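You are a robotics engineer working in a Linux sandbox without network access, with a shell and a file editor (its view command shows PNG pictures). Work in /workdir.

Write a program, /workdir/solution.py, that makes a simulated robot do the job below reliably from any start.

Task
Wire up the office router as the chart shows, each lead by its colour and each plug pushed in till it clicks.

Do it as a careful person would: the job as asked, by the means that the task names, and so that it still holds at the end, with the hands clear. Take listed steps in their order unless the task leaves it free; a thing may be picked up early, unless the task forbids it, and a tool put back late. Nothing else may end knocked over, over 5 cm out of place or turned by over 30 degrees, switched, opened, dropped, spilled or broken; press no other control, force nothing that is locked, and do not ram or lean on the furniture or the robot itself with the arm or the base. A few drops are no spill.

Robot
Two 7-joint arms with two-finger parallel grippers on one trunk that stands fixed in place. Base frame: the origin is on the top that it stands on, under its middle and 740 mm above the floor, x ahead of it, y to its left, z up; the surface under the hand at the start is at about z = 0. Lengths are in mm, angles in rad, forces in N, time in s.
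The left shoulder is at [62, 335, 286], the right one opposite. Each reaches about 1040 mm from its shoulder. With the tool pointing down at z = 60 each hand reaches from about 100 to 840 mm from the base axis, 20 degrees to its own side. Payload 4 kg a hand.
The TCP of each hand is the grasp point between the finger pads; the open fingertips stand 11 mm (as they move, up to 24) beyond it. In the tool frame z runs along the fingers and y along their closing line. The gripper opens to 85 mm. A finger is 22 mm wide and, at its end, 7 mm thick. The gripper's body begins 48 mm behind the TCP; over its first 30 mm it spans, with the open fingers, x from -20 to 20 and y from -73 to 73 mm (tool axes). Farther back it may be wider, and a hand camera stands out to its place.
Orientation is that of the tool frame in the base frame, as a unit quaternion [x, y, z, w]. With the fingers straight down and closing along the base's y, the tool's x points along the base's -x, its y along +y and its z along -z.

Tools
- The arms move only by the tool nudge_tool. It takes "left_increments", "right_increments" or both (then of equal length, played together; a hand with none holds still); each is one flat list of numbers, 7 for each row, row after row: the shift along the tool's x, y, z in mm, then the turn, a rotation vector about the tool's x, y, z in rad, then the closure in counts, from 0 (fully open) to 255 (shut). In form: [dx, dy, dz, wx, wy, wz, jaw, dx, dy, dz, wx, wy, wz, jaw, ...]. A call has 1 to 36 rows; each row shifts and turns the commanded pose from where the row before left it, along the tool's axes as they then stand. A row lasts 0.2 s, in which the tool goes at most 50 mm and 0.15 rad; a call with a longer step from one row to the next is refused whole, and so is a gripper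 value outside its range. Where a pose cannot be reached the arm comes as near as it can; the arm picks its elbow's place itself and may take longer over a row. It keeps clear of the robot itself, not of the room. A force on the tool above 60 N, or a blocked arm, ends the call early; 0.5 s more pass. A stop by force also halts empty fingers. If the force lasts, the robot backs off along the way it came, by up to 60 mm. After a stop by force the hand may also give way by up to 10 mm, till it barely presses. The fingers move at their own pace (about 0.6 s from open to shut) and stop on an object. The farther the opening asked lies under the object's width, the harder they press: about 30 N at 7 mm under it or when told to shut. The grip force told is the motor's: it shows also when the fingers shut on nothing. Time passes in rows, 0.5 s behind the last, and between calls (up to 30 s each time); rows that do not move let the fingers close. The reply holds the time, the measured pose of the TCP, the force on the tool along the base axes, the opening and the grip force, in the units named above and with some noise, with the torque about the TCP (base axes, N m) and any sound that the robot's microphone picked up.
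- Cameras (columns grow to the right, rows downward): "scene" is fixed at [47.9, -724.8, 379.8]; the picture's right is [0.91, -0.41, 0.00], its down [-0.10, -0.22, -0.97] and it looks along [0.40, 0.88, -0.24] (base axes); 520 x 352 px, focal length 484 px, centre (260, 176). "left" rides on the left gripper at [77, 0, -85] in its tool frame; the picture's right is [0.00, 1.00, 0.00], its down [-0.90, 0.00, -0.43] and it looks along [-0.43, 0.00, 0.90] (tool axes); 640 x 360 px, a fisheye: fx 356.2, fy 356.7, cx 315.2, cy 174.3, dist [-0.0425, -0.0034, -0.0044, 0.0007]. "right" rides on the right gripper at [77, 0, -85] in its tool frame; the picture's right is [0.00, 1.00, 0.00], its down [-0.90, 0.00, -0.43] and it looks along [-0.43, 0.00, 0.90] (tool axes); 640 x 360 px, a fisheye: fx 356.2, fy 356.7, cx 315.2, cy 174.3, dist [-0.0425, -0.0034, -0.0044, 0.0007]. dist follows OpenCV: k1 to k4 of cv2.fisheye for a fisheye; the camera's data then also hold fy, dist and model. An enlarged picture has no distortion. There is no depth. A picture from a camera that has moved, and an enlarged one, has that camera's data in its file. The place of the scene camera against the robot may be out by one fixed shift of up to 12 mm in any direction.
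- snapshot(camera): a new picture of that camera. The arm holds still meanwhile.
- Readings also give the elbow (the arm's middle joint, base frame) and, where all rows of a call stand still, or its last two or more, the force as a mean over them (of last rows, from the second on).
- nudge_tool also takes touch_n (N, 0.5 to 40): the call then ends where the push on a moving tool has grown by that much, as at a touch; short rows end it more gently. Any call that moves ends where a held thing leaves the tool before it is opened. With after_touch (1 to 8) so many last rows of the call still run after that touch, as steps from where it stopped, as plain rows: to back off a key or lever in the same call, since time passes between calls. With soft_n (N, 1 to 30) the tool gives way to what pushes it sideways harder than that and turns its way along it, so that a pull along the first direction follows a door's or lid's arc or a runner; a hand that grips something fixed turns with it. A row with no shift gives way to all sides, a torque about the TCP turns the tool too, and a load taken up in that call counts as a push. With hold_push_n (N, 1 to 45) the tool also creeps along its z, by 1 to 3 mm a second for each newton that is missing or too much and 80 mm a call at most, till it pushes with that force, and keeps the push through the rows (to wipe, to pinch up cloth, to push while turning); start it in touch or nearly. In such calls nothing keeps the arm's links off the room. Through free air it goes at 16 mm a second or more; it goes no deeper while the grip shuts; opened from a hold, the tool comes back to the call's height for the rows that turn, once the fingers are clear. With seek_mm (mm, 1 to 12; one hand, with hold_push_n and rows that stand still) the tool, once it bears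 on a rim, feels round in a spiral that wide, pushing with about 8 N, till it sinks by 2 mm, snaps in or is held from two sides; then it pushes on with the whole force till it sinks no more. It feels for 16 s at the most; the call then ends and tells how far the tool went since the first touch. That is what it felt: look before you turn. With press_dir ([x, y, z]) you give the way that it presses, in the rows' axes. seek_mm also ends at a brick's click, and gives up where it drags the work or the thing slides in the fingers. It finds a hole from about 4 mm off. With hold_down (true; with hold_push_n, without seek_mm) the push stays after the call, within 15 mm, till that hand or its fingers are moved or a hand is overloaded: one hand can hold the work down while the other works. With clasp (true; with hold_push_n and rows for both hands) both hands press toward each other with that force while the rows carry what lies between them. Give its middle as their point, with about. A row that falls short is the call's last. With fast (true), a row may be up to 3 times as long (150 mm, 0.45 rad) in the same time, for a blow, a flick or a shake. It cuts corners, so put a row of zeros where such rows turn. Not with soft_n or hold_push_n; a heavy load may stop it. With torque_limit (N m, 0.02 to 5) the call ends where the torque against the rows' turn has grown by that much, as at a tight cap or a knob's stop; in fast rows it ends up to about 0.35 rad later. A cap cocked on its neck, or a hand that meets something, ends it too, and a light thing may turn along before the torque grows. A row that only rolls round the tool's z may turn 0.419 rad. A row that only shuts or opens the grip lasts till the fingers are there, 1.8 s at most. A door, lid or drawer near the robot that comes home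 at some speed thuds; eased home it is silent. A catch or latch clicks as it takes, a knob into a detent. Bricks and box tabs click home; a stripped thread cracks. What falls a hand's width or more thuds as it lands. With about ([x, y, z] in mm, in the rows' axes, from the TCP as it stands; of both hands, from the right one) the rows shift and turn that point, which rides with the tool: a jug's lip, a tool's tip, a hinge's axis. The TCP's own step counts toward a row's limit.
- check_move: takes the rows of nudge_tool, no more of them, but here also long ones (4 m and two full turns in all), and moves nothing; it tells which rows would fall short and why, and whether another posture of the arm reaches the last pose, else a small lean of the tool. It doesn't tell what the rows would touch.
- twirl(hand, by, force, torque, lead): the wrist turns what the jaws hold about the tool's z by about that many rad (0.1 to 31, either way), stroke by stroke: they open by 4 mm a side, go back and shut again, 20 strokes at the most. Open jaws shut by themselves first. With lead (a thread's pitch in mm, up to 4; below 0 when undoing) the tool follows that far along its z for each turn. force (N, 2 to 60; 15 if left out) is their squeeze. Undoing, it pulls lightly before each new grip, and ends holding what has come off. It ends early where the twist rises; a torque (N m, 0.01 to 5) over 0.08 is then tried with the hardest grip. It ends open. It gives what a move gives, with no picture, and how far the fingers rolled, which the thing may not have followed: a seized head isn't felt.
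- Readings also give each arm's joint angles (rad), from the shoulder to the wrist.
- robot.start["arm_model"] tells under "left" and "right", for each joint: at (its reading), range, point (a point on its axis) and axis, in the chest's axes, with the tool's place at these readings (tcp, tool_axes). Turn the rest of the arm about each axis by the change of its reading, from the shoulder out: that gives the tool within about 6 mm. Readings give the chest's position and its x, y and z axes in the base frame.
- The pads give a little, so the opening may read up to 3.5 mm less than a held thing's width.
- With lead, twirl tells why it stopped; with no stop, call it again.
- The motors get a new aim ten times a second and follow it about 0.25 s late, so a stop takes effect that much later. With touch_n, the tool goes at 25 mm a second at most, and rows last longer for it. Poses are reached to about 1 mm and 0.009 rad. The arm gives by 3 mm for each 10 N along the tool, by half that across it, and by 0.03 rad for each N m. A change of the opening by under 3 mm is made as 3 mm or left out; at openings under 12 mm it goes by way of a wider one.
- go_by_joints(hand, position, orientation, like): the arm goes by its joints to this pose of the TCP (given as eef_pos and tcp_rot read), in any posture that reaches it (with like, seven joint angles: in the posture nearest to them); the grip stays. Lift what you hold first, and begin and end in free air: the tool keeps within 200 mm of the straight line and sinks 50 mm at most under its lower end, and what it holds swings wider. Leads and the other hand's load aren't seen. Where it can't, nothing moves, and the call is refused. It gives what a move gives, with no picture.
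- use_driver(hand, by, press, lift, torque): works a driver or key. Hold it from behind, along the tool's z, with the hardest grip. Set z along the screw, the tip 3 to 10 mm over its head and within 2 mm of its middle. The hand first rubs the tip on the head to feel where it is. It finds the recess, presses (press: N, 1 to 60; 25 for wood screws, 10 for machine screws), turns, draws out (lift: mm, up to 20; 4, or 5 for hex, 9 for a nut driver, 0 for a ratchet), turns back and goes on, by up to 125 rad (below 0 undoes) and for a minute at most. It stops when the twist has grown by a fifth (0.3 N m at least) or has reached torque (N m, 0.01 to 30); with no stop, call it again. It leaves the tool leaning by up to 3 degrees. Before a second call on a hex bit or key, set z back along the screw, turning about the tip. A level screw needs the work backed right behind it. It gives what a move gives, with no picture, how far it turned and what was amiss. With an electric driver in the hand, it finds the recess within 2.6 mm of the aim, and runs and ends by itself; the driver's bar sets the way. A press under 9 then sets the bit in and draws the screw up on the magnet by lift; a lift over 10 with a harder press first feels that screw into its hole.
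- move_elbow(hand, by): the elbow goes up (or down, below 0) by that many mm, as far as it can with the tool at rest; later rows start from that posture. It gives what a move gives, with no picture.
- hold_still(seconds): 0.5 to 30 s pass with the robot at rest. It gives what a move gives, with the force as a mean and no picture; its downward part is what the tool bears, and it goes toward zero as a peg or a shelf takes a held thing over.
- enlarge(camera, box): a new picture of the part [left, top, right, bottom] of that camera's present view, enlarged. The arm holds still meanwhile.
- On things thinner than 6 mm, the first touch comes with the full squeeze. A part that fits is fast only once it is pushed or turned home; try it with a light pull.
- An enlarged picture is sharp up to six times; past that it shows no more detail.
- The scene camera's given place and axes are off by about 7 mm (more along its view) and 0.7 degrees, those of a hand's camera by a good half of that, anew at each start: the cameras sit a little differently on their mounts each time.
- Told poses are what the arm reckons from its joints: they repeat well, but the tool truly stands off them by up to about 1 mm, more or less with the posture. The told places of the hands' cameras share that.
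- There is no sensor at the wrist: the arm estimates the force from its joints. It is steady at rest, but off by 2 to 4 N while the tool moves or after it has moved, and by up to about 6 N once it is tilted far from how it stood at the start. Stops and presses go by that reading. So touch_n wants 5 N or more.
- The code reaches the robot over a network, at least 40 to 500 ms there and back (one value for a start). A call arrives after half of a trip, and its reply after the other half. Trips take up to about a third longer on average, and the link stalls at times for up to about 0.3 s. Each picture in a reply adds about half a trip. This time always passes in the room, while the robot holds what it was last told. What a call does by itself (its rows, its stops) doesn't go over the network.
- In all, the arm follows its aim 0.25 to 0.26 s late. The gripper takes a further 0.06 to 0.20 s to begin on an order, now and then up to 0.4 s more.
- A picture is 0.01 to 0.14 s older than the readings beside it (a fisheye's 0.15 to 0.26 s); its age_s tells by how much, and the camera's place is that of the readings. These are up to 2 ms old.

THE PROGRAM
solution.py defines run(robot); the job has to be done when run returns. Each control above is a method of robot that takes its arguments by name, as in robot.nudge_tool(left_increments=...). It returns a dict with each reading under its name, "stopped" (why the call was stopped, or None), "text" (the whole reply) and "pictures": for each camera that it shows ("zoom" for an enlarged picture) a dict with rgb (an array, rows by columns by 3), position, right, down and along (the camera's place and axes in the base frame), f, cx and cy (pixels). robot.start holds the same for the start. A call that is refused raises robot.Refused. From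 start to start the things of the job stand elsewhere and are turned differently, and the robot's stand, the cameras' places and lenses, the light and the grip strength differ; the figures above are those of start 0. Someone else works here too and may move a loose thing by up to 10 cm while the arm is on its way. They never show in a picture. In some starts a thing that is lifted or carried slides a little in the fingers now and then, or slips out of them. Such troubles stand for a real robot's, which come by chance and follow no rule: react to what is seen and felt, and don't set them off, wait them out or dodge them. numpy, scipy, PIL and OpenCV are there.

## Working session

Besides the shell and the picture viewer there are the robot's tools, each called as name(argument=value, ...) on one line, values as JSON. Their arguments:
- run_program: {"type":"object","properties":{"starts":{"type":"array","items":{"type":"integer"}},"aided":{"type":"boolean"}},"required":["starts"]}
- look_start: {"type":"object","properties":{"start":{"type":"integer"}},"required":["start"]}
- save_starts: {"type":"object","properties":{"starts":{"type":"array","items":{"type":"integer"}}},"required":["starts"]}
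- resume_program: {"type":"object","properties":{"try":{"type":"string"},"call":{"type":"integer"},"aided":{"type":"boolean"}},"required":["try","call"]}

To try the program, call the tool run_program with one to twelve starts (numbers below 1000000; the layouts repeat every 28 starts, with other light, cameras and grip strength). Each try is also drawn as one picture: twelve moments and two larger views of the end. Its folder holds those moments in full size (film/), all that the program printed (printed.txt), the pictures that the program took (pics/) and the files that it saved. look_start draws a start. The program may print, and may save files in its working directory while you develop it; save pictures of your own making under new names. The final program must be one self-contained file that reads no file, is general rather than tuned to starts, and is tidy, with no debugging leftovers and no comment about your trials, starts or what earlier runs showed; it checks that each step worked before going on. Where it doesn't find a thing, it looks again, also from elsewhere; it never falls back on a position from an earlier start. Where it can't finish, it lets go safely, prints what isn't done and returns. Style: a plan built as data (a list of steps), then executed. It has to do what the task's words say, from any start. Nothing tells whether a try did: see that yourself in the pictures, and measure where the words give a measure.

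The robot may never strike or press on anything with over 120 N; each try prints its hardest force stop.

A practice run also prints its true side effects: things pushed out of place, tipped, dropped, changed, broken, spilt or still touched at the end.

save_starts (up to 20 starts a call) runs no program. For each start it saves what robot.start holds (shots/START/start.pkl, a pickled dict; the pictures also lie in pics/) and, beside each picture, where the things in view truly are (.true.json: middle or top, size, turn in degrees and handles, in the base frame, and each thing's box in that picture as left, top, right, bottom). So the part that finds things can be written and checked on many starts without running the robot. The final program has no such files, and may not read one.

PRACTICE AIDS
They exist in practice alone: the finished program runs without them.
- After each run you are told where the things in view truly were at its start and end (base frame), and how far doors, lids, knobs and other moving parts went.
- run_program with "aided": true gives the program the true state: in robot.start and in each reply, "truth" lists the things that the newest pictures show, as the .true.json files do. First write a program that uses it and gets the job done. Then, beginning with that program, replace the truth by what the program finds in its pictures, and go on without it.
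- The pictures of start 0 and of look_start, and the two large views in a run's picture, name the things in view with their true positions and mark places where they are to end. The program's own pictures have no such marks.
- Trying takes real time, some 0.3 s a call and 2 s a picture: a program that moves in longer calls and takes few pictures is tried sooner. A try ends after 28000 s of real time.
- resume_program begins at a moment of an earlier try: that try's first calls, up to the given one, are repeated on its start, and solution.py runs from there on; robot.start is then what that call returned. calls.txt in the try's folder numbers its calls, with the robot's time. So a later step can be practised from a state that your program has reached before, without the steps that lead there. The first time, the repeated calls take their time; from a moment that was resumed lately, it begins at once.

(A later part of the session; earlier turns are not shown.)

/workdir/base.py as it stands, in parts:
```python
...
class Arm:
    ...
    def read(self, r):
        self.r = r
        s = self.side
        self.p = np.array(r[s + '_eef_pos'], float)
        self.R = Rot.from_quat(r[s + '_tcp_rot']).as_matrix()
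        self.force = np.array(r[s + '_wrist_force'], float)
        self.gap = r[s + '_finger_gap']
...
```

```bash
cd /workdir && cat src/c_map.py src/e_hand.py
```

```text
# ---- Seeing the leads ----

# A plug's body: its width, where it ends ahead of the plug's middle, how high above the middle its
# edges run, where its end shows from behind, and the length of the nose that goes into the socket.
Plug = namedtuple("Plug", "width front edge shows nose")
POWER_PLUG, NETWORK_PLUG = Plug(13.0, 12.6, 4.0, 12.4, 10.0), Plug(14.0, 11.7, 5.5, 10.9, 13.0)
PLUGS = dict(black=POWER_PLUG, yellow=NETWORK_PLUG, blue=NETWORK_PLUG, red=NETWORK_PLUG)
PLUG_MIDDLE = 6.5
BOOT_END = 25.0
CORD_LENGTH, CORD_Z = 400.0, 3.0
TRACE_STEP = 3.0
# The cord behind a plug: poses along it that face the plug, and the colour that lies uppermost at each.
Tail = namedtuple("Tail", "poses on_top")


def frame(pose):
    """Rows: ahead, left and up of a pose (x, y, yaw)."""
    return np.array([heading(pose[2]), heading(pose[2] + np.pi / 2), UP])


def spot(pose, z=0.0):
    return np.array([pose[0], pose[1], z])


def shifted(pose, ahead=0.0, left=0.0, turn=0.0):
    return pose + [ahead, left, turn] @ frame(pose)


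class ColourMap:
    """Pictures from one place laid on a level rectangle, as how much each point looks like each lead."""

    def __init__(self, views, pose, z, size, scale):
        self.eye, self.middle, self.axes, self.scale = views[0], spot(pose, z), frame(pose)[:2], scale
        self.half = np.array(size) / 2
        cols, rows = np.meshgrid(*(np.arange(n * scale) / scale - n / 2 for n in size))
        self.points = self.middle + np.dstack([cols, rows]) @ self.axes
        rgb, self.seen = np.zeros(self.points.shape, np.float32), np.zeros(cols.shape, bool)
        white = np.median(np.vstack([view.rgb[::4, ::4].reshape(-1, 3) for view in views]), 0) + 1
        for view in views:
            fresh = view.sees(self.points) & ~self.seen
            rgb[fresh] = sample(view.rgb, view.project(self.points))[fresh] / white
            self.seen |= fresh
        rgb[~self.seen] = 1
        r, g, b = np.moveaxis(blur(rgb, 0.25 * scale + 0.15), 2, 0)
        self.light = np.maximum.reduce([r, g, b]) + 0.05
        table = cv2.medianBlur(np.clip(self.light * 120, 1, 255).astype(np.uint8), 41 * scale | 1) / np.float32(120)
        self.shade = self.light / table
        hues = dict(yellow=2 * g - b - np.maximum(r, g), red=r - g - np.abs(g - b), blue=b - np.maximum(r, g))
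        self.tints = {name: hue / self.light for name, hue in hues.items()}
        self.maps = {name: self.level(tint - 0.04, 0.2) for name, tint in self.tints.items()}
        tinted = cv2.dilate(np.maximum.reduce(list(self.maps.values())), self.square(2))
        self.maps["black"] = self.level((0.85 - self.shade) * (1 - tinted * (self.shade > 0.55)), 0.3)

    def square(self, side):
        return np.ones((side * self.scale | 1,) * 2, np.uint8)

    def level(self, raw, weakest):
        """A map scaled to its strongest value nearby, so that an edge lies at one half."""
        share = raw / np.maximum(cv2.dilate(raw, self.square(5)), weakest)
        return blur(np.clip(2 * share - 0.5, 0, 1), 0.4 * self.scale)

    def at(self, image, points):
        """The values of one of the maps where these points of the room show."""
        level = self.eye.at_height(points, self.middle[2])
        return sample(image, ((level - self.middle) @ self.axes.T + self.half) * self.scale)


@cache
def plug_probes(colour):
    """Points (ahead, left, up) on and round a plug's outline, its outer side there, how far above or below
    them the silhouette runs, and weights that give 1 for a clean silhouette."""
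    plug = PLUGS[colour]
    outline = [([a, s * plug.width / 2], [0, s], plug.edge, 3) for a in np.arange(-11, 11, 3.0) for s in (1, -1)]
    outline += [([plug.front, b], [1, 0], plug.edge, 5) for b in (-4.5, -3.5, 3.5, 4.5)]
    outline += [([a, s * radius], [0, s], 0, 3)
                for a, radius in ((-19, 3.9), (-22, 3.5), (-25, 2.8), (-30, 2.2)) for s in (1, -1)]
    probes = [([*np.add(point, np.multiply(out, step)), 0], [*out, 0], rise, -np.sign(step) * weight)
              for point, out, rise, weight in outline for step in (-1.8, -0.9, 0.9, 2)]
    points, outward, rises, weights = map(np.array, zip(*probes))
    return points, outward, rises, 2 * weights / np.abs(weights).sum()


def plug_scores(field, colour, pose, shifts=np.zeros((1, 3)), z=PLUG_MIDDLE):
    """How well the map shows a plug at a pose, for each shift along the pose's own axes."""
    probes, outward, rises, weights = plug_probes(colour)
    axes = frame(pose)
    facing = np.sign(outward @ axes @ (field.eye.position - spot(pose)))
    points = spot(pose, z) + (probes + shifts[:, None]) @ axes - np.outer(facing * rises, UP)
    return field.at(field.maps[colour], points) @ weights


def find_plugs(field, colour, allowed, count=6):
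    """The likeliest plugs of a colour that lie on the table where allowed, as (score, pose), best first."""
    bulk = blur(cv2.morphologyEx(field.maps[colour], cv2.MORPH_CLOSE, field.square(11)), 4.0 * field.scale) * allowed
    shifts = np.mgrid[-6:16:2, -2:2.1:1, 0:1].reshape(3, -1).T
    found = []
    while len(found) < count and bulk.max() > 0.3:
        peak = field.points[np.unravel_index(bulk.argmax(), bulk.shape)]
        bulk[np.linalg.norm(field.points - peak, axis=2) < 15] = 0
        poses = [np.r_[peak[:2], yaw] for yaw in rad(np.arange(-180, 180, 10))]
        scores = np.array([plug_scores(field, colour, pose, shifts) for pose in poses])
        turn, shift = np.unravel_index(scores.argmax(), scores.shape)
        pose = poses[turn] + shifts[shift] @ frame(poses[turn])
        best = minimize(lambda p: -plug_scores(field, colour, p)[0], pose, method="Nelder-Mead",
                        options=dict(initial_simplex=pose + np.diag([1, 1, 0.08, 0])[:, :3], xatol=0.01, fatol=1e-3))
        found.append((-best.fun, best.x))
    found.sort(key=lambda item: -item[0])
    return [item for i, item in enumerate(found)
            if all(np.hypot(*(item[1] - other[1])[:2]) > 13 for other in found[:i])]


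def cord_points(field, colour, allowed):
    """The points of the map that show a lead, without specks and slivers of shadow."""
    mask = ((field.maps[colour] > 0.5) & allowed).astype(np.uint8)
    _, labels, stats, _ = cv2.connectedComponentsWithStats(cv2.morphologyEx(mask, cv2.MORPH_OPEN, np.ones((2, 2))))
    large = (stats[:, cv2.CC_STAT_AREA] > 90 * field.scale ** 2)[labels] & (labels > 0)
    step = 2 * field.scale
    return field.points[::step, ::step][large[::step, ::step]]


def trace_cord(field, colour, pose, length=180):
    """Follow a cord back from its plug, across the gaps where others lie on it."""
    turns = rad([-20, -14, -9, -5, -2, 0, 2, 5, 9, 14, 20])
    paths, scores = shifted(pose, -BOOT_END)[None, None], np.zeros(1)
    for _ in range(int(length / TRACE_STEP)):
        yaw = paths[:, -1, 2:] + turns
        x, y = paths[:, -1, :1] - TRACE_STEP * np.cos(yaw), paths[:, -1, 1:2] - TRACE_STEP * np.sin(yaw)
        seen = field.at(field.maps[colour], np.dstack([x, y, np.full(x.shape, CORD_Z)]))
        totals, tips = (scores[:, None] + seen - 9 * turns ** 2).ravel(), np.dstack([x, y, yaw]).reshape(-1, 3)
        rank = np.argsort(-totals)
        rank = rank[np.sort(np.unique(np.round(tips[rank] * [1, 1, 12]), axis=0, return_index=True)[1])][:60]
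        paths, scores = np.concatenate([paths[rank // len(turns)], tips[rank, None]], 1), totals[rank]
    return tail_along(field, paths[0])


def tail_along(field, poses):
    points = np.c_[poses[:, :2], np.full(len(poses), CORD_Z)]
    seen = np.array([field.at(field.maps[name], points) for name in PLUGS])
    on_top = np.where(seen.max(0) > 0.5, np.array(list(PLUGS))[seen.argmax(0)], "")
    return Tail(poses, np.where(field.at(field.shade, points) < 0.68, "black", on_top))


def on_table(field, pose, z):
    """The pose on the table at which a plug at that height shows."""
    return np.r_[field.eye.at_height(spot(pose, z), PLUG_MIDDLE)[:2], pose[2]]


def whole_course(field, colour, ends):
    """A lead from one plug to the other, traced from both ends."""
    first, second = (np.vstack([[shifted(pose, ahead) for ahead in np.arange(0, -BOOT_END, -TRACE_STEP)],
                                trace_cord(field, colour, pose, 0.6 * CORD_LENGTH).poses]) for pose in ends)
    apart = np.linalg.norm(first[:, None, :2] - second[:, :2], axis=2)
    apart[np.indices(apart.shape).sum(0) * TRACE_STEP < 0.9 * CORD_LENGTH] = np.inf
    a, b = np.unravel_index(apart.argmin(), apart.shape)
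    return tail_along(field, np.vstack([first[:a], second[b::-1]]))


def far_end(field, colour, pose, z):
    """Where a lead's other plug must be, and its tail, from following the whole cord."""
    poses, on_top = trace_cord(field, colour, on_table(field, pose, z), CORD_LENGTH)
    poses = np.c_[poses[:, :2], wrap(poses[:, 2] + np.pi)]
    return shifted(poses[-1], BOOT_END), Tail(poses[:-62:-1], on_top[:-62:-1])


def plug_in_fingers(view, colour, pose, z):
    """For a plug thought to be held at a pose: how far ahead of that it sits (None if no edge shows that is
    sharper than a shadow's), and how much of the room between the fingers shows something else."""
    plug = PLUGS[colour]
    field = ColourMap([view], pose, z + plug.edge, (60, 18), 3)
    ahead, left = np.moveaxis((field.points - field.middle) @ field.axes.T, 2, 0)
    foreign = np.max([tint for name, tint in field.tints.items() if name != colour], 0)
    other = (foreign > 0.25) & (foreign * field.light > 0.3)
    if colour == "black":
        body = -np.log(field.light)
    else:
        body = np.clip(field.tints[colour], 0, None)
        other |= (body < 0.08) & (np.abs(left) < 5) & (np.abs(ahead + 2) < 7)
    other = other[np.abs(ahead + 2) < 9].mean()
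    ahead, body = ahead[0] - plug.shows, body[np.abs(left[:, 0]) < 4].mean(0)
    fall = np.maximum(np.convolve(body, [-1, -1, -1, 0, 1, 1, 1], "same"), 0)
    sharp = white_tophat(fall, 11) * (ahead > -16) * (ahead < 8)
    return ahead[np.argmax(sharp > 0.55 * sharp.max())] if sharp.max() > 0.35 else None, other
# ---- The arms ----

SHOULDER = np.array([62.0, 335.0, 286.0])
WRIST_BEHIND = 310.0
TIPS_BEYOND = 24.0
TRAVEL_Z, SWING_Z = 150.0, 280.0
POSTURE = [0.2, 0.6, -0.6, 1.0, 0.1, 1.9, 2.2]


class Setback(Exception):
    """A step did not work; what to do next is planned from a new look."""


class Hand:
    """One arm: keeps the pose it was last told to take, and its camera's true mount."""

    def __init__(self, robot, side):
        self.robot, self.side, self.sign = robot, side, 1 if side == "left" else -1
        self.jaw, self.mount_error, self.fronts = 0, np.zeros(6), {}
        self.clicked = self.popped = False
        self._read(robot.start)
        self.aim, self.aim_axes = self.place, self.axes

    def _read(self, reply):
        self.place = np.array(reply[self.side + "_eef_pos"], float)
        self.axes = Rotation.from_quat(reply[self.side + "_tcp_rot"]).as_matrix()
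        self.force = np.array(reply.get(self.side + "_mean force", reply[self.side + "_wrist_force"]), float)
        self.gap = reply[self.side + "_finger_gap"]
        self.clicked |= any(word in str(reply.get("heard")) for word in ("snap", "click"))
        self.popped |= "pop" in str(reply.get("heard"))

    def _rows(self, stations, step, turn):
        """Straight runs through the stations (place, axes), as rows of increments."""
        rows, place, axes = [], self.aim, self.aim_axes
        for goal, goal_axes in stations:
            spin = Rotation.from_matrix(axes.T @ goal_axes).as_rotvec()
            n = max(1, int(np.ceil(max(np.linalg.norm(goal - place) / step, np.linalg.norm(spin) / turn))))
            for i in range(n):
                now = axes @ Rotation.from_rotvec(spin * i / n).as_matrix()
                rows.append([*(now.T @ (goal - place) / n), *(spin / n), self.jaw])
            place, axes = goal, goal_axes
        return rows

    def _increments(self, rows):
        return {self.side + "_increments": [float(value) for row in rows for value in row]}

    def reaches(self, stations):
        return "fall short" not in self.robot.check_move(**self._increments(self._rows(stations, 100, 0.5)))["text"]

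    def move(self, place=None, axes=None, opening=None, step=40.0, turn=0.12, rest=0, **options):
        """Go straight to a pose; False if the arm was stopped or fell short."""
        place = self.aim if place is None else np.array(place, float)
        axes = self.aim_axes if axes is None else axes
        if opening is not None:
            self.jaw = int(round(255 * (1 - opening / 85.0)))
        rows = self._rows([(place, axes)], step, turn) + [[0] * 6 + [self.jaw]] * rest
        for first in range(0, len(rows), 36):
            reply = self.robot.nudge_tool(**self._increments(rows[first:first + 36]), **options)
            self._read(reply)
            if reply["stopped"] or "out of reach" in reply["text"]:
                self.aim = self.place
                if not np.allclose(axes, self.aim_axes) or not reply["stopped"]:
                    self.aim_axes = self.axes
                return False
        self.aim, self.aim_axes = place, axes
        return True

    def go(self, *pose, **options):
        if not self.move(*pose, **options):
            raise Setback(f"the {self.side} hand did not get where it was sent")

    def shut(self, width):
        """Close on a thing of that width by degrees, so that the fingers don't jam on a cord beside it."""
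        for opening in width - 1, width - 5, 0:
            self.move(opening=opening)

    def rise(self, **options):
        self.move(spot(self.aim, max(TRAVEL_Z, self.aim[2])), **options)

    def swing(self, place, axes):
        """Go high over the desk by the joints, with open fingers; this restores the arm's usual posture."""
        if self.jaw or self.aim[2] < SWING_Z:
            self.move(spot((self.aim + place) / 2, max(SWING_Z, self.aim[2])), opening=85)
        try:
            reply = self.robot.go_by_joints(hand=self.side, position=[float(value) for value in place], like=POSTURE,
                                            orientation=Rotation.from_matrix(axes).as_quat().tolist())
        except self.robot.Refused:
            return self.go(place, axes, rest=2)
        self._read(reply)
        self.aim, self.aim_axes = (self.place, self.axes) if reply["stopped"] else (np.array(place, float), axes)

    def settle(self, across, tolerance=0.35):
        """Trim the arm's own error along the given directions."""
        goal = self.aim
        for _ in range(4):
            error = across.T @ across @ (goal - self.place)
            if np.linalg.norm(error) < tolerance:
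                break
            self.aim = goal - 0.8 * error
            self.move(goal)

    def _view(self, data):
        place, axes = mount(self.mount_error)
        return View(data, self.place + self.axes @ place, axes @ self.axes.T)

    def look(self, box=None):
        """A picture with the camera's true place; the tool's axes come finer from it than from the readings."""
        if box is None:
            data = self.robot.snapshot(camera=self.side)["pictures"][self.side]
        else:
            data = self.robot.enlarge(camera=self.side, box=[int(value) for value in box])["pictures"]["zoom"]
        self.axes = np.array([data["right"], data["down"], data["along"]]).T @ MOUNT_AXES
        return self._view(data)

    def look_at(self, point, size):
        """An enlarged picture of the square of that many pixels round a point."""
        view = self._view(self.robot.start["pictures"][self.side])
        u, v = np.clip(view.project(np.asarray(point, float)), size / 2, np.array(view.rgb.shape[1::-1]) - size / 2)
        return self.look([u - size / 2, v - size / 2, u + size / 2, v + size / 2])

    def strain(self, place, axes):
        """How far a pose lies outside the arm's easy range: by the wrist's distance, and by its last joint."""
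        wrist = place - WRIST_BEHIND * axes[:, 2] - SHOULDER * [1, self.sign, 1]
        span = np.linalg.norm(wrist)
        twist = self.sign * (np.arctan2(wrist[1], wrist[0]) - np.arctan2(-axes[0, 1], axes[1, 1]))
        return max(262 - span, span - 690, 0) / 10 + max(twist + 0.15, 0) / 0.15


def gripper_outline(opening):
    """Points on the outside of the fingers and of the gripper's body, in the tool frame."""
    back = np.arange(0, 130, 6.0)
    thick = np.interp(back, [30, 38, 55, 60, 96, 102], [11, 16, 17, 23, 23, 41])
    wide = np.interp(back, [12, 18, 45, 55, 100], [*(opening / 2 + np.array([9, 16, 28, 34])), 68])
    return np.vstack([np.c_[x * thick, y * wide, TIPS_BEYOND - back] for x in (1, -1) for y in np.linspace(-1, 1, 7)])


def intrusion(place, axes, opening, fronts):
    """How deep the gripper would come into the devices, with a little room to spare."""
    points, deepest = place + gripper_outline(opening) @ axes.T, 0
    for name, front in fronts.items():
        ahead, left, up = frame(front) @ (points - spot(front)).T
        inside = np.minimum.reduce([ahead, DEVICES[name]["width"] / 2 - np.abs(left), DEVICES[name]["height"] - up])
        deepest = max(deepest, inside.max() + 1.5)
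    return deepest
```

```bash
cd /workdir && cat src/d_plan.py; python3 - <<'E'
import ast,re,collections
s=open('solution.py').read(); t=ast.parse(s)
names=[]
for n in ast.walk(t):
    if isinstance(n,(ast.FunctionDef,ast.ClassDef)): names.append(n.name)
for n in t.body:
    if isinstance(n,ast.Assign):
        for tg in n.targets:
            for m in ast.walk(tg):
                if isinstance(m,ast.Name): names.append(m.id)
    if isinstance(n,(ast.Import,ast.ImportFrom)):
        for a in n.names: names.append((a.asname or a.name))
for k in sorted(set(names)):
    if len(re.findall(r'\b'+re.escape(k)+r'\b',s))<2: print('unused',k)
print([l for l in s.splitlines() if re.search(r'open\(|truth|imwrite|pickle|debug|start \d|TODO',l)])
E
```

```text
# ---- Planning the moves ----

STAGING_ROW = 50.0
Lead = namedtuple("Lead", "colour ends seated homes cord tails course")
Move = namedtuple("Move", "colour end start goal seat crowding")


def likely_cord(a, b):
    """Points along the cord between plugs at two poses: the smooth curve of the right length."""
    t = np.linspace(0, 1, 50)[:, None]
    handle = np.linspace(20, 300, 15)[:, None, None]
    (p, u), (q, v) = [(pose[:2] - BOOT_END * heading(pose[2])[:2], heading(pose[2])[:2]) for pose in (a, b)]
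    curves = p + (q - p) * t * t * (3 - 2 * t) - 3 * handle * t * (1 - t) * ((1 - t) * u + t * v)
    return curves[np.abs(np.linalg.norm(np.diff(curves, axis=1), axis=2).sum(1) - CORD_LENGTH).argmin()]


def cord_heights(cord, sockets):
    """How high a cord hangs: it sinks from each seated plug to the table."""
    far = np.min([np.linalg.norm(cord - pose[:2], axis=1) for pose in sockets] + [np.full(len(cord), 999)], 0)
    return np.interp(far, [60, 170], [SOCKET_Z, CORD_Z])


def obstacles(cord, ends, seated):
    """A lead as points x, y, with the room that the fingers need round each: higher up they are wider."""
    heights = cord_heights(cord, [pose for pose, held in zip(ends, seated) if held])
    plugs = [[*(spot(pose) + a * heading(pose[2]))[:2], 40 if held else 27]
             for pose, held in zip(ends, seated) for a in (-15, 0, 15)]
    return np.vstack([np.c_[cord, np.interp(heights, [4, 12, SOCKET_Z], [6, 22, 34])], plugs])


def crowding(pose, points, own, doubt):
    """How badly obstacles would be in the way of gripping a plug at a pose; 1 is touching."""
    ahead, left = frame(pose)[:2, :2] @ (points[:, :2] - pose[:2]).T
    clear = np.hypot(ahead - np.clip(ahead, -10, 8), left) - points[:, 2]
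    if own:
        clear[(np.abs(left) < 16) & (ahead > -90) & (ahead < 32)] = 999
    return np.exp(-max(clear.min(initial=999), -0.5 * doubt) / doubt)


def crossings(a, b):
    """Where two polylines cross: the piece of each, and 1 or -1 by the side from which it comes."""
    def sides(line, points):
        return (np.diff(line).conj()[:, None] * (points - line[:-1, None])).imag > 0

    a, b = a[:, :2] @ [1, 1j], b[:, :2] @ [1, 1j]
    turn = np.diff(sides(a, b).astype(int))
    i, j = np.nonzero(turn * np.diff(sides(b, a).astype(int)).T)
    return zip(i, j, turn[i, j])


def overlaps(leads):
    """How often each lead passes over each other one; passing back over it takes one away."""
    over = np.zeros((len(leads),) * 2, np.int8)
    for (m, one), (n, other) in combinations(enumerate(leads), 2):
        for i, j, turn in crossings(one.course.poses, other.course.poses):
            shows = Counter([*one.course.on_top[i:i + 2], *other.course.on_top[j:j + 2]])
            if shows[one.colour] > shows[other.colour]:
                over[m, n] += turn
            else:
                over[n, m] -= turn
    return over


def stations(lead, end, limits):
    """Where a plug can be: where it is, on the table in a row before the devices, and last in its socket."""
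    now, home = lead.ends[end], lead.homes[end]
    if lead.seated[end]:
        return [home]
    low, high = np.clip(np.sort([now[1], home[1]]) + [-150, 150], *limits)
    shifts = [s for s in np.arange(-400, 400, 20) if low < home[1] + s < high]
    row = [shifted(home, -STAGING_ROW, s) for s in shifts]
    return [now] + [pose for pose in row if np.linalg.norm((pose - now) * [1, 1, 50]) > 30] + [home]


def lifting_drags(along):
    """How much a thing that lies on a cord that far behind the plug is dragged when the plug is carried."""
    return np.interp(along, [100, 200], [1, 0.25])


class Forecast:
    """How the leads would be in each other's way. A state is a row that gives each plug's station;
    plugs 2 m and 2 m + 1, and the halves of the cord behind them, belong to lead m."""

    def __init__(self, leads):
        homes = np.array([lead.homes for lead in leads])[..., 1]
        self.over, self.drawn_apart = overlaps(leads), np.minimum(np.abs((homes - homes[:, None]).mean(2)) / 250, 1)
        self.places = [stations(lead, end, (homes.min() - 65, homes.max() + 80)) for lead in leads for end in (0, 1)]
        self.last = np.array([len(row) - 1 for row in self.places])
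        self.crowd, self.halves, self.spans = {}, [], []
        for m, lead in enumerate(leads):
            self._tabulate(m, lead)
        self.seen_on, self.ahead_of = self._covers(leads), self._detours(leads)

    def _tabulate(self, m, lead):
        lefts, rights = self.places[2 * m:2 * m + 2]
        apart = np.array(lefts)[:, None, :2] - np.array(rights)[None, :, :2]
        self.spans.append(np.clip((70 - apart[..., 1]) / 30, 0, 3) ** 2
                          + np.clip((np.linalg.norm(apart, axis=2) - 245) / 45, 0, None) ** 2)
        self.halves.append(np.zeros((len(lefts), len(rights), 2, 9), np.complex64))
        for i, row in enumerate(self.places):
            self.crowd[i, m] = np.zeros((len(row), len(lefts), len(rights)))
        for j, k in np.ndindex(len(lefts), len(rights)):
            ends, moved = (lefts[j], rights[k]), j or k
            cord = likely_cord(*ends)
            for end, (half, tail) in enumerate(zip((cord[:25:3], cord[:24:-3]), lead.tails)):
                self.halves[m][j, k, end] = (half if moved or not tail else tail.poses[:57:7, :2]) @ [1, 1j]
            points = obstacles(cord if moved else lead.cord, ends, [j, k] == self.last[2 * m:2 * m + 2])
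            for i, row in enumerate(self.places):
                for n, pose in enumerate(row[:-1]):
                    self.crowd[i, m][n, j, k] = crowding(pose, points, i // 2 == m, 10.0 if moved else 4.0)

    def _covers(self, leads):
        """How much each half is seen to lie on each other one."""
        covers = np.zeros((len(self.places),) * 2)
        for i, tail in enumerate(tail for lead in leads for tail in lead.tails):
            for m, other in enumerate(leads):
                for n in np.flatnonzero(tail.on_top == other.colour) if tail and m != i // 2 else []:
                    q = 2 * m + np.abs(self.halves[m][0, 0] - tail.poses[n, :2] @ [1, 1j]).min(1).argmin()
                    covers[i, q] = max(covers[i, q], lifting_drags(n * TRACE_STEP))
        return covers

    def _detours(self, leads):
        """The crossings that are still to come where a half runs round in front of a plug."""
        detours = np.zeros((len(self.places),) * 2)
        for (m, lead), (n, other), end in product(enumerate(leads), enumerate(leads), (0, 1)):
            plug = lead.course.poses[-end]
            way_ahead = np.array([plug + [300, 0, 0], plug])[::1 - 2 * end]
            for _, j, turn in crossings(way_ahead, other.course.poses) if m != n else []:
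                detours[2 * m + end, 2 * n + 2 * j // len(other.course.poses)] += turn
        return detours - detours.T

    def leftward(self, states):
        """How far to the left each plug lies."""
        return np.transpose([np.array(row)[states[:, i], 1] for i, row in enumerate(self.places)])

    def turns(self, states, plugs):
        """In each state, how the cord behind a plug crosses each lead, but for a constant."""
        rows, ways, y = np.arange(len(states)), np.resize([-1, 1], len(self.places)), self.leftward(states)
        turns = 0.5 * np.sign(y - y[rows, plugs, None]) * ways * ways[plugs, None]
        turns -= self.ahead_of[plugs] * (states + states[rows, plugs, None] == 0)
        return turns[:, ::2] + turns[:, 1::2]

    def hooked(self, over):
        """How badly each lead is hooked round others, by passing both over and under them."""
        return (np.minimum(np.abs(over), np.abs(over).swapaxes(-1, -2)) * self.drawn_apart).sum(-1)

    def crowded(self, states):
        """How badly each plug is hemmed in."""
        return np.transpose([sum(self.crowd[i, m][states[:, i], states[:, 2 * m], states[:, 2 * m + 1]]
                                 for m in range(len(self.spans))) for i in range(len(self.places))])

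    def pinned(self, states, moved_at):
        """How much carrying each plug would drag other leads about; what was moved later lies on top."""
        halves = np.hstack([table[states[:, 2 * m], states[:, 2 * m + 1]] for m, table in enumerate(self.halves)])
        apart = np.abs(halves[:, :, None, :, None] - halves[:, None, :, None, :]).min(4)
        crosses = (np.clip(2 - apart / 14, 0, 1) * lifting_drags(21 * np.arange(9))).max(3)
        mine, theirs, lead = moved_at[:, :, None], moved_at[:, None, :], np.arange(len(self.places)) // 2
        covers = np.where(mine + theirs == 0, self.seen_on, crosses * (theirs > mine)) * (lead[:, None] != lead)
        return (covers * np.where(states == self.last, 0.25, 1)[:, None]).sum(2) * (states != self.last)

    def strained(self, states):
        """How ill each lead's cord suits the places of its plugs."""
        return np.transpose([table[states[:, 2 * m], states[:, 2 * m + 1]] for m, table in enumerate(self.spans)])


def plan_moves(leads, handled, width=1200):
    """The cheapest list of moves that seats every plug without burying, dragging or hooking any on the way.
    The more often a plug has been handled, the more it costs to set it down again."""
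    forecast = Forecast(leads)
    places, last = forecast.places, forecast.last
    tolls = np.array([1.5 * handled[lead.colour, end] for lead in leads for end in (0, 1)])
    actions = np.array([(i, n) for i in range(len(places)) for n in range(1, last[i] + 1)], int).reshape(-1, 2)
    states, costs, paths = np.zeros((1, len(places)), int), np.zeros(1), [[]]
    moved_at, over, best_cost, best = states.copy(), forecast.over[None] * 1.0, np.inf, []
    while len(states):
        crowded, pinned = forecast.crowded(states), forecast.pinned(states, moved_at)
        at = states[:, actions[:, 0]]
        parent, action = np.nonzero((at == 0) | ((actions[:, 1] == last[actions[:, 0]]) & (at != actions[:, 1])))
        (plug, goal), rows = actions[action].T, np.arange(len(parent))
        after, moved_at, over = states[parent], moved_at[parent], over[parent]
        after[rows, plug], moved_at[rows, plug] = goal, len(paths[0]) + 1
        over[rows, plug // 2] += forecast.turns(after, plug) - forecast.turns(states[parent], plug)
        ahead, hooks, left = forecast.crowded(after), forecast.hooked(over), (after != last).sum(1)
        outward = (forecast.leftward(after)[rows, plug] - forecast.leftward(states)[parent, plug]) * (-1) ** plug
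        cost = (costs[parent] + 1 + (5 * crowded + 3.5 * pinned)[parent, plug] + 3 * ahead[rows, plug]
                + forecast.strained(after)[rows, plug // 2] + tolls[plug] * (goal != last[plug])
                + hooks[rows, plug // 2] * (1.5 + np.maximum(outward, 0) / 15) + 4 * hooks.sum(1) * (left == 0))
        least = cost + left
        promise = least + 1.5 * ahead.sum(1) + 5 * hooks.sum(1) * (left > 0)
        rank = np.argsort(promise)
        rank = rank[least[rank] < best_cost][:8 * width]
        rank = rank[np.argsort(promise[rank] + 1.5 * forecast.pinned(after[rank], moved_at[rank]).sum(1))]
        roughly = np.c_[np.where(after == last, -1, (after + 5) // 6), hooks]
        rank = rank[np.sort(np.unique(roughly[rank], axis=0, return_index=True)[1])][:width]
        kept = zip(parent[rank], plug[rank], goal[rank])
        paths = [paths[p] + [(i, states[p, i], n, crowded[p, i])] for p, i, n in kept]
        states, moved_at, over, costs = after[rank], moved_at[rank], over[rank], cost[rank]
        for state, total, path in zip(states, costs, paths):
            if (state == last).all() and total < best_cost:
                best_cost, best = total, path
    return [Move(leads[i // 2].colour, i % 2, places[i][a], places[i][b], b == last[i], c) for i, a, b, c in best]


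def pinch(hold, mine, others):
    """The cost of pinching a cord where it lies, and the opening with which both fingers get down to the table."""
    points = np.vstack([mine, others])
    foreign, low = np.arange(len(points)) >= len(mine), points[:, 2] < 15
    ahead, left = np.abs(frame(hold)[:2, :2] @ (points[:, :2] - hold[:2]).T)
    costs = {}
    for opening in 14, 22, 30, 40, 50:
        clear = np.hypot(np.maximum(ahead - 11, 0), np.maximum(np.abs(left - opening / 2 - 3.5) - 3.5, 0))
        tall = points + [0, 0, opening / 2 - 11]
        costs[opening] = (8 * np.exp(-clear[low].min(initial=99) / 1.5) + opening / 80
                          + 1.5 * np.any(foreign & (ahead < 13) & (left < opening / 2))
                          + 4 * crowding(hold, tall[foreign & ~low], False, 4.0)
                          + 4 * crowding(hold, tall[~foreign & ~low], True, 4.0))
    return min((cost, opening) for opening, cost in costs.items())


def plan_tugs(leads, move, face, tried):
    """Ways to draw a plug into the open by its cord, as (cost, grip pose, end pose, opening), cheapest first."""
    own = next(lead for lead in leads if lead.colour == move.colour)
    mine = obstacles(own.cord, own.ends, own.seated)
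    others = np.vstack([obstacles(lead.cord, lead.ends, lead.seated) for lead in leads if lead is not own])
    tail, ways = own.tails[move.end], []
    for n in np.flatnonzero((tail.on_top == own.colour) & (tail.poses[:, 0] < face - 45))[3::3]:
        hold, behind = tail.poses[n], BOOT_END + n * TRACE_STEP
        grip, opening = pinch(hold, mine, others)
        grip += 4 * sum(np.exp(-np.hypot(*(hold - old)[:2]) / 20) for old in tried)
        for turn, length in product(rad([0, 30, -30, 60, -60]), (45, 75, 110)):
            end = shifted(shifted(hold, turn=turn), -length)
            lies = shifted(np.r_[end[:2], np.arctan2(*(move.start - end)[1::-1])], behind)
            drawn = np.hypot(*(move.start - end)[:2]) - behind
            swept = max(crowding(pose, others[others[:, 2] > 15], False, 6.0) for pose in np.linspace(hold, end, 5))
            astray = max(lies[0] - face + 60, face - 300 - end[0], 30 - drawn, 0) / 15
            cost = (grip + 3 * crowding(lies, others, False, 10.0) + 2 * swept + astray
                    + behind / 100 + length / 200 + 0.6 * abs(turn) + 0.5 * abs(lies[2]))
            ways.append((cost, hold, end, opening))
    return sorted(ways, key=lambda way: way[0])
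[]
```

run_program(starts=[3082,3083,3084,3086,3087,3093,3096,3097], aided=false)

```text
start 3082: the program ran to its end; ended at 683 s after 466 calls; force stops 0; side effects: none; picture: runs/035_start3082/film.png
truly, at the start (base frame, mm): black lead middle [259.0, 24.0, 3.0]; black plug middle [361.0, 101.0, 7.0], turned -83.0 degrees; black plug middle [383.0, -7.0, 7.0], turned -79.0 degrees; yellow lead middle [215.0, 241.0, 3.0]; yellow plug middle [344.0, 229.0, 7.0], turned -121.0 degrees; yellow plug middle [288.0, 134.0, 7.0], turned -121.0 degrees; blue lead middle [170.0, -142.0, 3.0]; blue plug middle [297.0, -114.0, 7.0], turned -103.0 degrees; blue plug middle [273.0, -221.0, 7.0], turned -103.0 degrees; red lead middle [233.0, 13.0, 4.0]; red plug middle [362.0, 41.0, 7.0], turned -101.0 degrees; red plug middle [334.0, -62.0, 7.0], turned -100.0 degrees; chart middle [672.0, 135.0, 170.0], turned -88.0 degrees
truly, at the end (base frame, mm): black lead middle [319.0, 167.0, 18.0]; black plug middle [431.0, 243.0, 36.0], turned -90.0 degrees; black plug middle [431.0, 88.0, 36.0], turned -90.0 degrees; yellow lead middle [319.0, 122.0, 17.0]; yellow plug middle [433.0, 197.0, 36.0], turned -90.0 degrees; yellow plug middle [433.0, 45.0, 36.0], turned -90.0 degrees; blue lead middle [320.0, -88.0, 17.0]; blue plug middle [433.0, -5.0, 36.0], turned -90.0 degrees; blue plug middle [433.0, -170.0, 36.0], turned -90.0 degrees; red lead middle [330.0, -169.0, 17.0]; red plug middle [433.0, -48.0, 36.0], turned -90.0 degrees; red plug middle [433.0, -290.0, 36.0], turned -90.0 degrees; volume knob middle [395.0, -556.0, 8.0], turned 0.0 degrees; divide keycap middle [338.0, -556.0, 6.0], turned -81.0 degrees; four keycap middle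 [416.0, -608.0, 6.0], turned -89.0 degrees; times keycap middle [364.0, -608.0, 6.0], turned -100.0 degrees

start 3083: the program ran to its end; ended at 708 s after 440 calls; force stops 0; side effects: none; picture: runs/035_start3083/film.png
truly, at the start (base frame, mm): black lead middle [253.0, 76.0, 3.0]; black plug middle [380.0, 95.0, 7.0], turned -107.0 degrees; black plug middle [347.0, -10.0, 7.0], turned -107.0 degrees; yellow lead middle [157.0, 51.0, 3.0]; yellow plug middle [241.0, 151.0, 7.0], turned -66.0 degrees; yellow plug middle [287.0, 51.0, 7.0], turned -65.0 degrees; blue lead middle [135.0, -158.0, 3.0]; blue plug middle [262.0, -133.0, 7.0], turned -104.0 degrees; blue plug middle [236.0, -240.0, 7.0], turned -104.0 degrees; red lead middle [274.0, -173.0, 3.0]; red plug middle [385.0, -105.0, 7.0], turned -84.0 degrees; red plug middle [397.0, -215.0, 7.0], turned -84.0 degrees; chart middle [655.0, 113.0, 170.0], turned -88.0 degrees
truly, at the end (base frame, mm): black lead middle [323.0, 160.0, 19.0]; black plug middle [431.0, 243.0, 36.0], turned -90.0 degrees; black plug middle [431.0, 88.0, 36.0], turned -90.0 degrees; yellow lead middle [322.0, 120.0, 17.0]; yellow plug middle [433.0, 197.0, 36.0], turned -90.0 degrees; yellow plug middle [433.0, 45.0, 36.0], turned -90.0 degrees; blue lead middle [320.0, -86.0, 18.0]; blue plug middle [433.0, -5.0, 36.0], turned -90.0 degrees; blue plug middle [433.0, -170.0, 36.0], turned -90.0 degrees; red lead middle [330.0, -169.0, 17.0]; red plug middle [433.0, -48.0, 36.0], turned -90.0 degrees; red plug middle [433.0, -290.0, 36.0], turned -90.0 degrees; volume knob middle [395.0, -556.0, 8.0], turned 0.0 degrees; divide keycap middle [338.0, -556.0, 6.0], turned -81.0 degrees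; four keycap middle [416.0, -608.0, 6.0], turned -89.0 degrees; times keycap middle [364.0, -608.0, 6.0], turned -100.0 degrees
Setback: the fingers met something on their way down.

start 3084: the program ran to its end; ended at 597 s after 407 calls; force stops 0; side effects: none; picture: runs/035_start3084/film.png
truly, at the start (base frame, mm): black lead middle [253.0, -3.0, 3.0]; black plug middle [336.0, 106.0, 7.0], turned -62.0 degrees; black plug middle [373.0, -3.0, 7.0], turned -58.0 degrees; yellow lead middle [270.0, 234.0, 3.0]; yellow plug middle [386.0, 291.0, 7.0], turned -89.0 degrees; yellow plug middle [388.0, 181.0, 7.0], turned -89.0 degrees; blue lead middle [203.0, -205.0, 4.0]; blue plug middle [291.0, -111.0, 7.0], turned -72.0 degrees; blue plug middle [334.0, -215.0, 7.0], turned -68.0 degrees; red lead middle [235.0, -114.0, 4.0]; red plug middle [341.0, -39.0, 7.0], turned -80.0 degrees; red plug middle [359.0, -148.0, 7.0], turned -78.0 degrees; chart middle [667.0, 126.0, 170.0], turned -86.0 degrees
truly, at the end (base frame, mm): black lead middle [320.0, 163.0, 17.0]; black plug middle [431.0, 243.0, 36.0], turned -90.0 degrees; black plug middle [431.0, 88.0, 36.0], turned -90.0 degrees; yellow lead middle [319.0, 120.0, 18.0]; yellow plug middle [433.0, 197.0, 36.0], turned -90.0 degrees; yellow plug middle [433.0, 45.0, 36.0], turned -90.0 degrees; blue lead middle [321.0, -85.0, 17.0]; blue plug middle [433.0, -5.0, 36.0], turned -90.0 degrees; blue plug middle [433.0, -170.0, 36.0], turned -90.0 degrees; red lead middle [330.0, -170.0, 19.0]; red plug middle [433.0, -48.0, 36.0], turned -90.0 degrees; red plug middle [433.0, -290.0, 36.0], turned -90.0 degrees; volume knob middle [395.0, -556.0, 8.0], turned 0.0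 degrees; divide keycap middle [338.0, -556.0, 6.0], turned -81.0 degrees; four keycap middle [416.0, -608.0, 6.0], turned -89.0 degrees; times keycap middle [364.0, -608.0, 6.0], turned -100.0 degrees

start 3086: the program ran to its end; ended at 769 s after 450 calls; force stops 0; side effects: none; picture: runs/035_start3086/film.png
truly, at the start (base frame, mm): black lead middle [217.0, 114.0, 3.0]; black plug middle [341.0, 149.0, 7.0], turned -99.0 degrees; black plug middle [320.0, 40.0, 7.0], turned -99.0 degrees; yellow lead middle [208.0, 74.0, 4.0]; yellow plug middle [272.0, 187.0, 7.0], turned -54.0 degrees; yellow plug middle [336.0, 96.0, 7.0], turned -54.0 degrees; blue lead middle [196.0, -82.0, 4.0]; blue plug middle [315.0, -33.0, 7.0], turned -94.0 degrees; blue plug middle [311.0, -144.0, 7.0], turned -93.0 degrees; red lead middle [281.0, -54.0, 3.0]; red plug middle [392.0, 14.0, 7.0], turned -84.0 degrees; red plug middle [404.0, -96.0, 7.0], turned -84.0 degrees; chart middle [663.0, 102.0, 170.0], turned -88.0 degrees
truly, at the end (base frame, mm): black lead middle [319.0, 214.0, 18.0]; black plug middle [431.0, 293.0, 36.0], turned -90.0 degrees; black plug middle [431.0, 138.0, 36.0], turned -90.0 degrees; yellow lead middle [320.0, 176.0, 18.0]; yellow plug middle [433.0, 247.0, 36.0], turned -90.0 degrees; yellow plug middle [433.0, 95.0, 36.0], turned -90.0 degrees; blue lead middle [321.0, -41.0, 17.0]; blue plug middle [433.0, 45.0, 36.0], turned -90.0 degrees; blue plug middle [433.0, -120.0, 36.0], turned -90.0 degrees; red lead middle [330.0, -119.0, 20.0]; red plug middle [433.0, 2.0, 36.0], turned -90.0 degrees; red plug middle [433.0, -240.0, 36.0], turned -90.0 degrees; volume knob middle [395.0, -506.0, 8.0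], turned 0.0 degrees; four keycap middle [416.0, -558.0, 6.0], turned -89.0 degrees; times keycap middle [364.0, -558.0, 6.0], turned -100.0 degrees; divide keycap middle [338.0, -506.0, 6.0], turned -81.0 degrees

start 3087: the program ran to its end; ended at 610 s after 418 calls; force stops 0; side effects: none; picture: runs/035_start3087/film.png
truly, at the start (base frame, mm): black lead middle [276.0, 43.0, 3.0]; black plug middle [396.0, 56.0, 7.0], turned -105.0 degrees; black plug middle [385.0, 2.0, 7.0], turned -91.0 degrees; yellow lead middle [292.0, 172.0, 3.0]; yellow plug middle [385.0, 263.0, 7.0], turned -71.0 degrees; yellow plug middle [420.0, 159.0, 7.0], turned -73.0 degrees; blue lead middle [265.0, -326.0, 3.0]; blue plug middle [371.0, -252.0, 7.0], turned -80.0 degrees; blue plug middle [390.0, -360.0, 7.0], turned -80.0 degrees; red lead middle [289.0, -81.0, 3.0]; red plug middle [412.0, -39.0, 7.0], turned -96.0 degrees; red plug middle [399.0, -148.0, 7.0], turned -96.0 degrees; chart middle [663.0, 22.0, 170.0], turned -90.0 degrees
truly, at the end (base frame, mm): black lead middle [321.0, 153.0, 19.0]; black plug middle [431.0, 243.0, 36.0], turned -90.0 degrees; black plug middle [431.0, 88.0, 36.0], turned -90.0 degrees; yellow lead middle [321.0, 135.0, 18.0]; yellow plug middle [433.0, 197.0, 36.0], turned -90.0 degrees; yellow plug middle [433.0, 45.0, 36.0], turned -90.0 degrees; blue lead middle [321.0, -85.0, 17.0]; blue plug middle [433.0, -5.0, 36.0], turned -90.0 degrees; blue plug middle [433.0, -170.0, 36.0], turned -90.0 degrees; red lead middle [330.0, -170.0, 20.0]; red plug middle [433.0, -48.0, 36.0], turned -90.0 degrees; red plug middle [433.0, -290.0, 36.0], turned -90.0 degrees; volume knob middle [395.0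, -556.0, 8.0], turned 0.0 degrees; divide keycap middle [338.0, -556.0, 6.0], turned -81.0 degrees; four keycap middle [416.0, -608.0, 6.0], turned -89.0 degrees; times keycap middle [364.0, -608.0, 6.0], turned -100.0 degrees

start 3093: the program ran to its end; ended at 776 s after 496 calls; force stops 0; side effects: none; picture: runs/035_start3093/film.png
truly, at the start (base frame, mm): black lead middle [234.0, 23.0, 3.0]; black plug middle [326.0, 113.0, 7.0], turned -71.0 degrees; black plug middle [361.0, 9.0, 7.0], turned -71.0 degrees; yellow lead middle [243.0, 200.0, 3.0]; yellow plug middle [346.0, 279.0, 7.0], turned -78.0 degrees; yellow plug middle [370.0, 171.0, 7.0], turned -78.0 degrees; blue lead middle [192.0, -324.0, 3.0]; blue plug middle [266.0, -217.0, 7.0], turned -60.0 degrees; blue plug middle [321.0, -313.0, 7.0], turned -60.0 degrees; red lead middle [270.0, -130.0, 3.0]; red plug middle [374.0, -52.0, 7.0], turned -78.0 degrees; red plug middle [396.0, -160.0, 7.0], turned -78.0 degrees; chart middle [650.0, 58.0, 170.0], turned -89.0 degrees
truly, at the end (base frame, mm): black lead middle [320.0, 164.0, 17.0]; black plug middle [431.0, 243.0, 36.0], turned -90.0 degrees; black plug middle [431.0, 88.0, 36.0], turned -90.0 degrees; yellow lead middle [319.0, 120.0, 18.0]; yellow plug middle [433.0, 197.0, 36.0], turned -90.0 degrees; yellow plug middle [433.0, 45.0, 36.0], turned -90.0 degrees; blue lead middle [320.0, -89.0, 17.0]; blue plug middle [433.0, -5.0, 36.0], turned -90.0 degrees; blue plug middle [433.0, -170.0, 36.0], turned -90.0 degrees; red lead middle [330.0, -169.0, 17.0]; red plug middle [433.0, -48.0, 36.0], turned -90.0 degrees; red plug middle [433.0, -290.0, 36.0], turned -90.0 degrees; volume knob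 middle [395.0, -556.0, 8.0], turned 0.0 degrees; divide keycap middle [338.0, -556.0, 6.0], turned -81.0 degrees; four keycap middle [416.0, -608.0, 6.0], turned -89.0 degrees; times keycap middle [364.0, -608.0, 6.0], turned -100.0 degrees

start 3096: the program ran to its end; ended at 772 s after 491 calls; force stops 0; side effects: none; picture: runs/035_start3096/film.png
truly, at the start (base frame, mm): black lead middle [287.0, 55.0, 3.0]; black plug middle [406.0, 104.0, 7.0], turned -93.0 degrees; black plug middle [399.0, -6.0, 7.0], turned -93.0 degrees; yellow lead middle [253.0, 187.0, 3.0]; yellow plug middle [331.0, 291.0, 7.0], turned -62.0 degrees; yellow plug middle [383.0, 194.0, 7.0], turned -62.0 degrees; blue lead middle [275.0, -134.0, 3.0]; blue plug middle [397.0, -90.0, 7.0], turned -95.0 degrees; blue plug middle [388.0, -199.0, 7.0], turned -95.0 degrees; red lead middle [188.0, 19.0, 4.0]; red plug middle [313.0, 53.0, 7.0], turned -101.0 degrees; red plug middle [295.0, -56.0, 7.0], turned -100.0 degrees; chart middle [664.0, 126.0, 170.0], turned -86.0 degrees
truly, at the end (base frame, mm): black lead middle [319.0, 164.0, 17.0]; black plug middle [431.0, 243.0, 36.0], turned -90.0 degrees; black plug middle [431.0, 88.0, 36.0], turned -90.0 degrees; yellow lead middle [319.0, 122.0, 19.0]; yellow plug middle [433.0, 197.0, 36.0], turned -90.0 degrees; yellow plug middle [433.0, 45.0, 36.0], turned -90.0 degrees; blue lead middle [321.0, -86.0, 17.0]; blue plug middle [433.0, -5.0, 36.0], turned -90.0 degrees; blue plug middle [433.0, -170.0, 36.0], turned -90.0 degrees; red lead middle [330.0, -169.0, 20.0]; red plug middle [433.0, -48.0, 36.0], turned -90.0 degrees; red plug middle [433.0, -290.0, 36.0], turned -90.0 degrees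; volume knob middle [395.0, -556.0, 8.0], turned 0.0 degrees; divide keycap middle [338.0, -556.0, 6.0], turned -81.0 degrees; four keycap middle [416.0, -608.0, 6.0], turned -89.0 degrees; times keycap middle [364.0, -608.0, 6.0], turned -100.0 degrees

start 3097: the program ran to its end; ended at 925 s after 489 calls; force stops 0; side effects: none; picture: runs/035_start3097/film.png
truly, at the start (base frame, mm): black lead middle [270.0, 83.0, 3.0]; black plug middle [396.0, 106.0, 7.0], turned -105.0 degrees; black plug middle [368.0, 0.0, 7.0], turned -104.0 degrees; yellow lead middle [242.0, 215.0, 3.0]; yellow plug middle [343.0, 297.0, 7.0], turned -76.0 degrees; yellow plug middle [370.0, 190.0, 7.0], turned -76.0 degrees; blue lead middle [282.0, -322.0, 3.0]; blue plug middle [371.0, -227.0, 7.0], turned -68.0 degrees; blue plug middle [412.0, -329.0, 7.0], turned -68.0 degrees; red lead middle [193.0, -49.0, 3.0]; red plug middle [292.0, 36.0, 7.0], turned -74.0 degrees; red plug middle [321.0, -71.0, 7.0], turned -74.0 degrees; chart middle [666.0, 110.0, 170.0], turned -90.0 degrees
truly, at the end (base frame, mm): black lead middle [320.0, 164.0, 17.0]; black plug middle [431.0, 243.0, 36.0], turned -90.0 degrees; black plug middle [431.0, 88.0, 36.0], turned -90.0 degrees; yellow lead middle [319.0, 120.0, 18.0]; yellow plug middle [433.0, 197.0, 36.0], turned -90.0 degrees; yellow plug middle [433.0, 45.0, 36.0], turned -90.0 degrees; blue lead middle [321.0, -90.0, 17.0]; blue plug middle [433.0, -5.0, 36.0], turned -90.0 degrees; blue plug middle [433.0, -170.0, 36.0], turned -90.0 degrees; red lead middle [330.0, -168.0, 20.0]; red plug middle [433.0, -48.0, 36.0], turned -90.0 degrees; red plug middle [433.0, -290.0, 36.0], turned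 -90.0 degrees; volume knob middle [395.0, -556.0, 8.0], turned 0.0 degrees; divide keycap middle [338.0, -556.0, 6.0], turned -81.0 degrees; four keycap middle [416.0, -608.0, 6.0], turned -89.0 degrees; times keycap middle [364.0, -608.0, 6.0], turned -100.0 degrees
```

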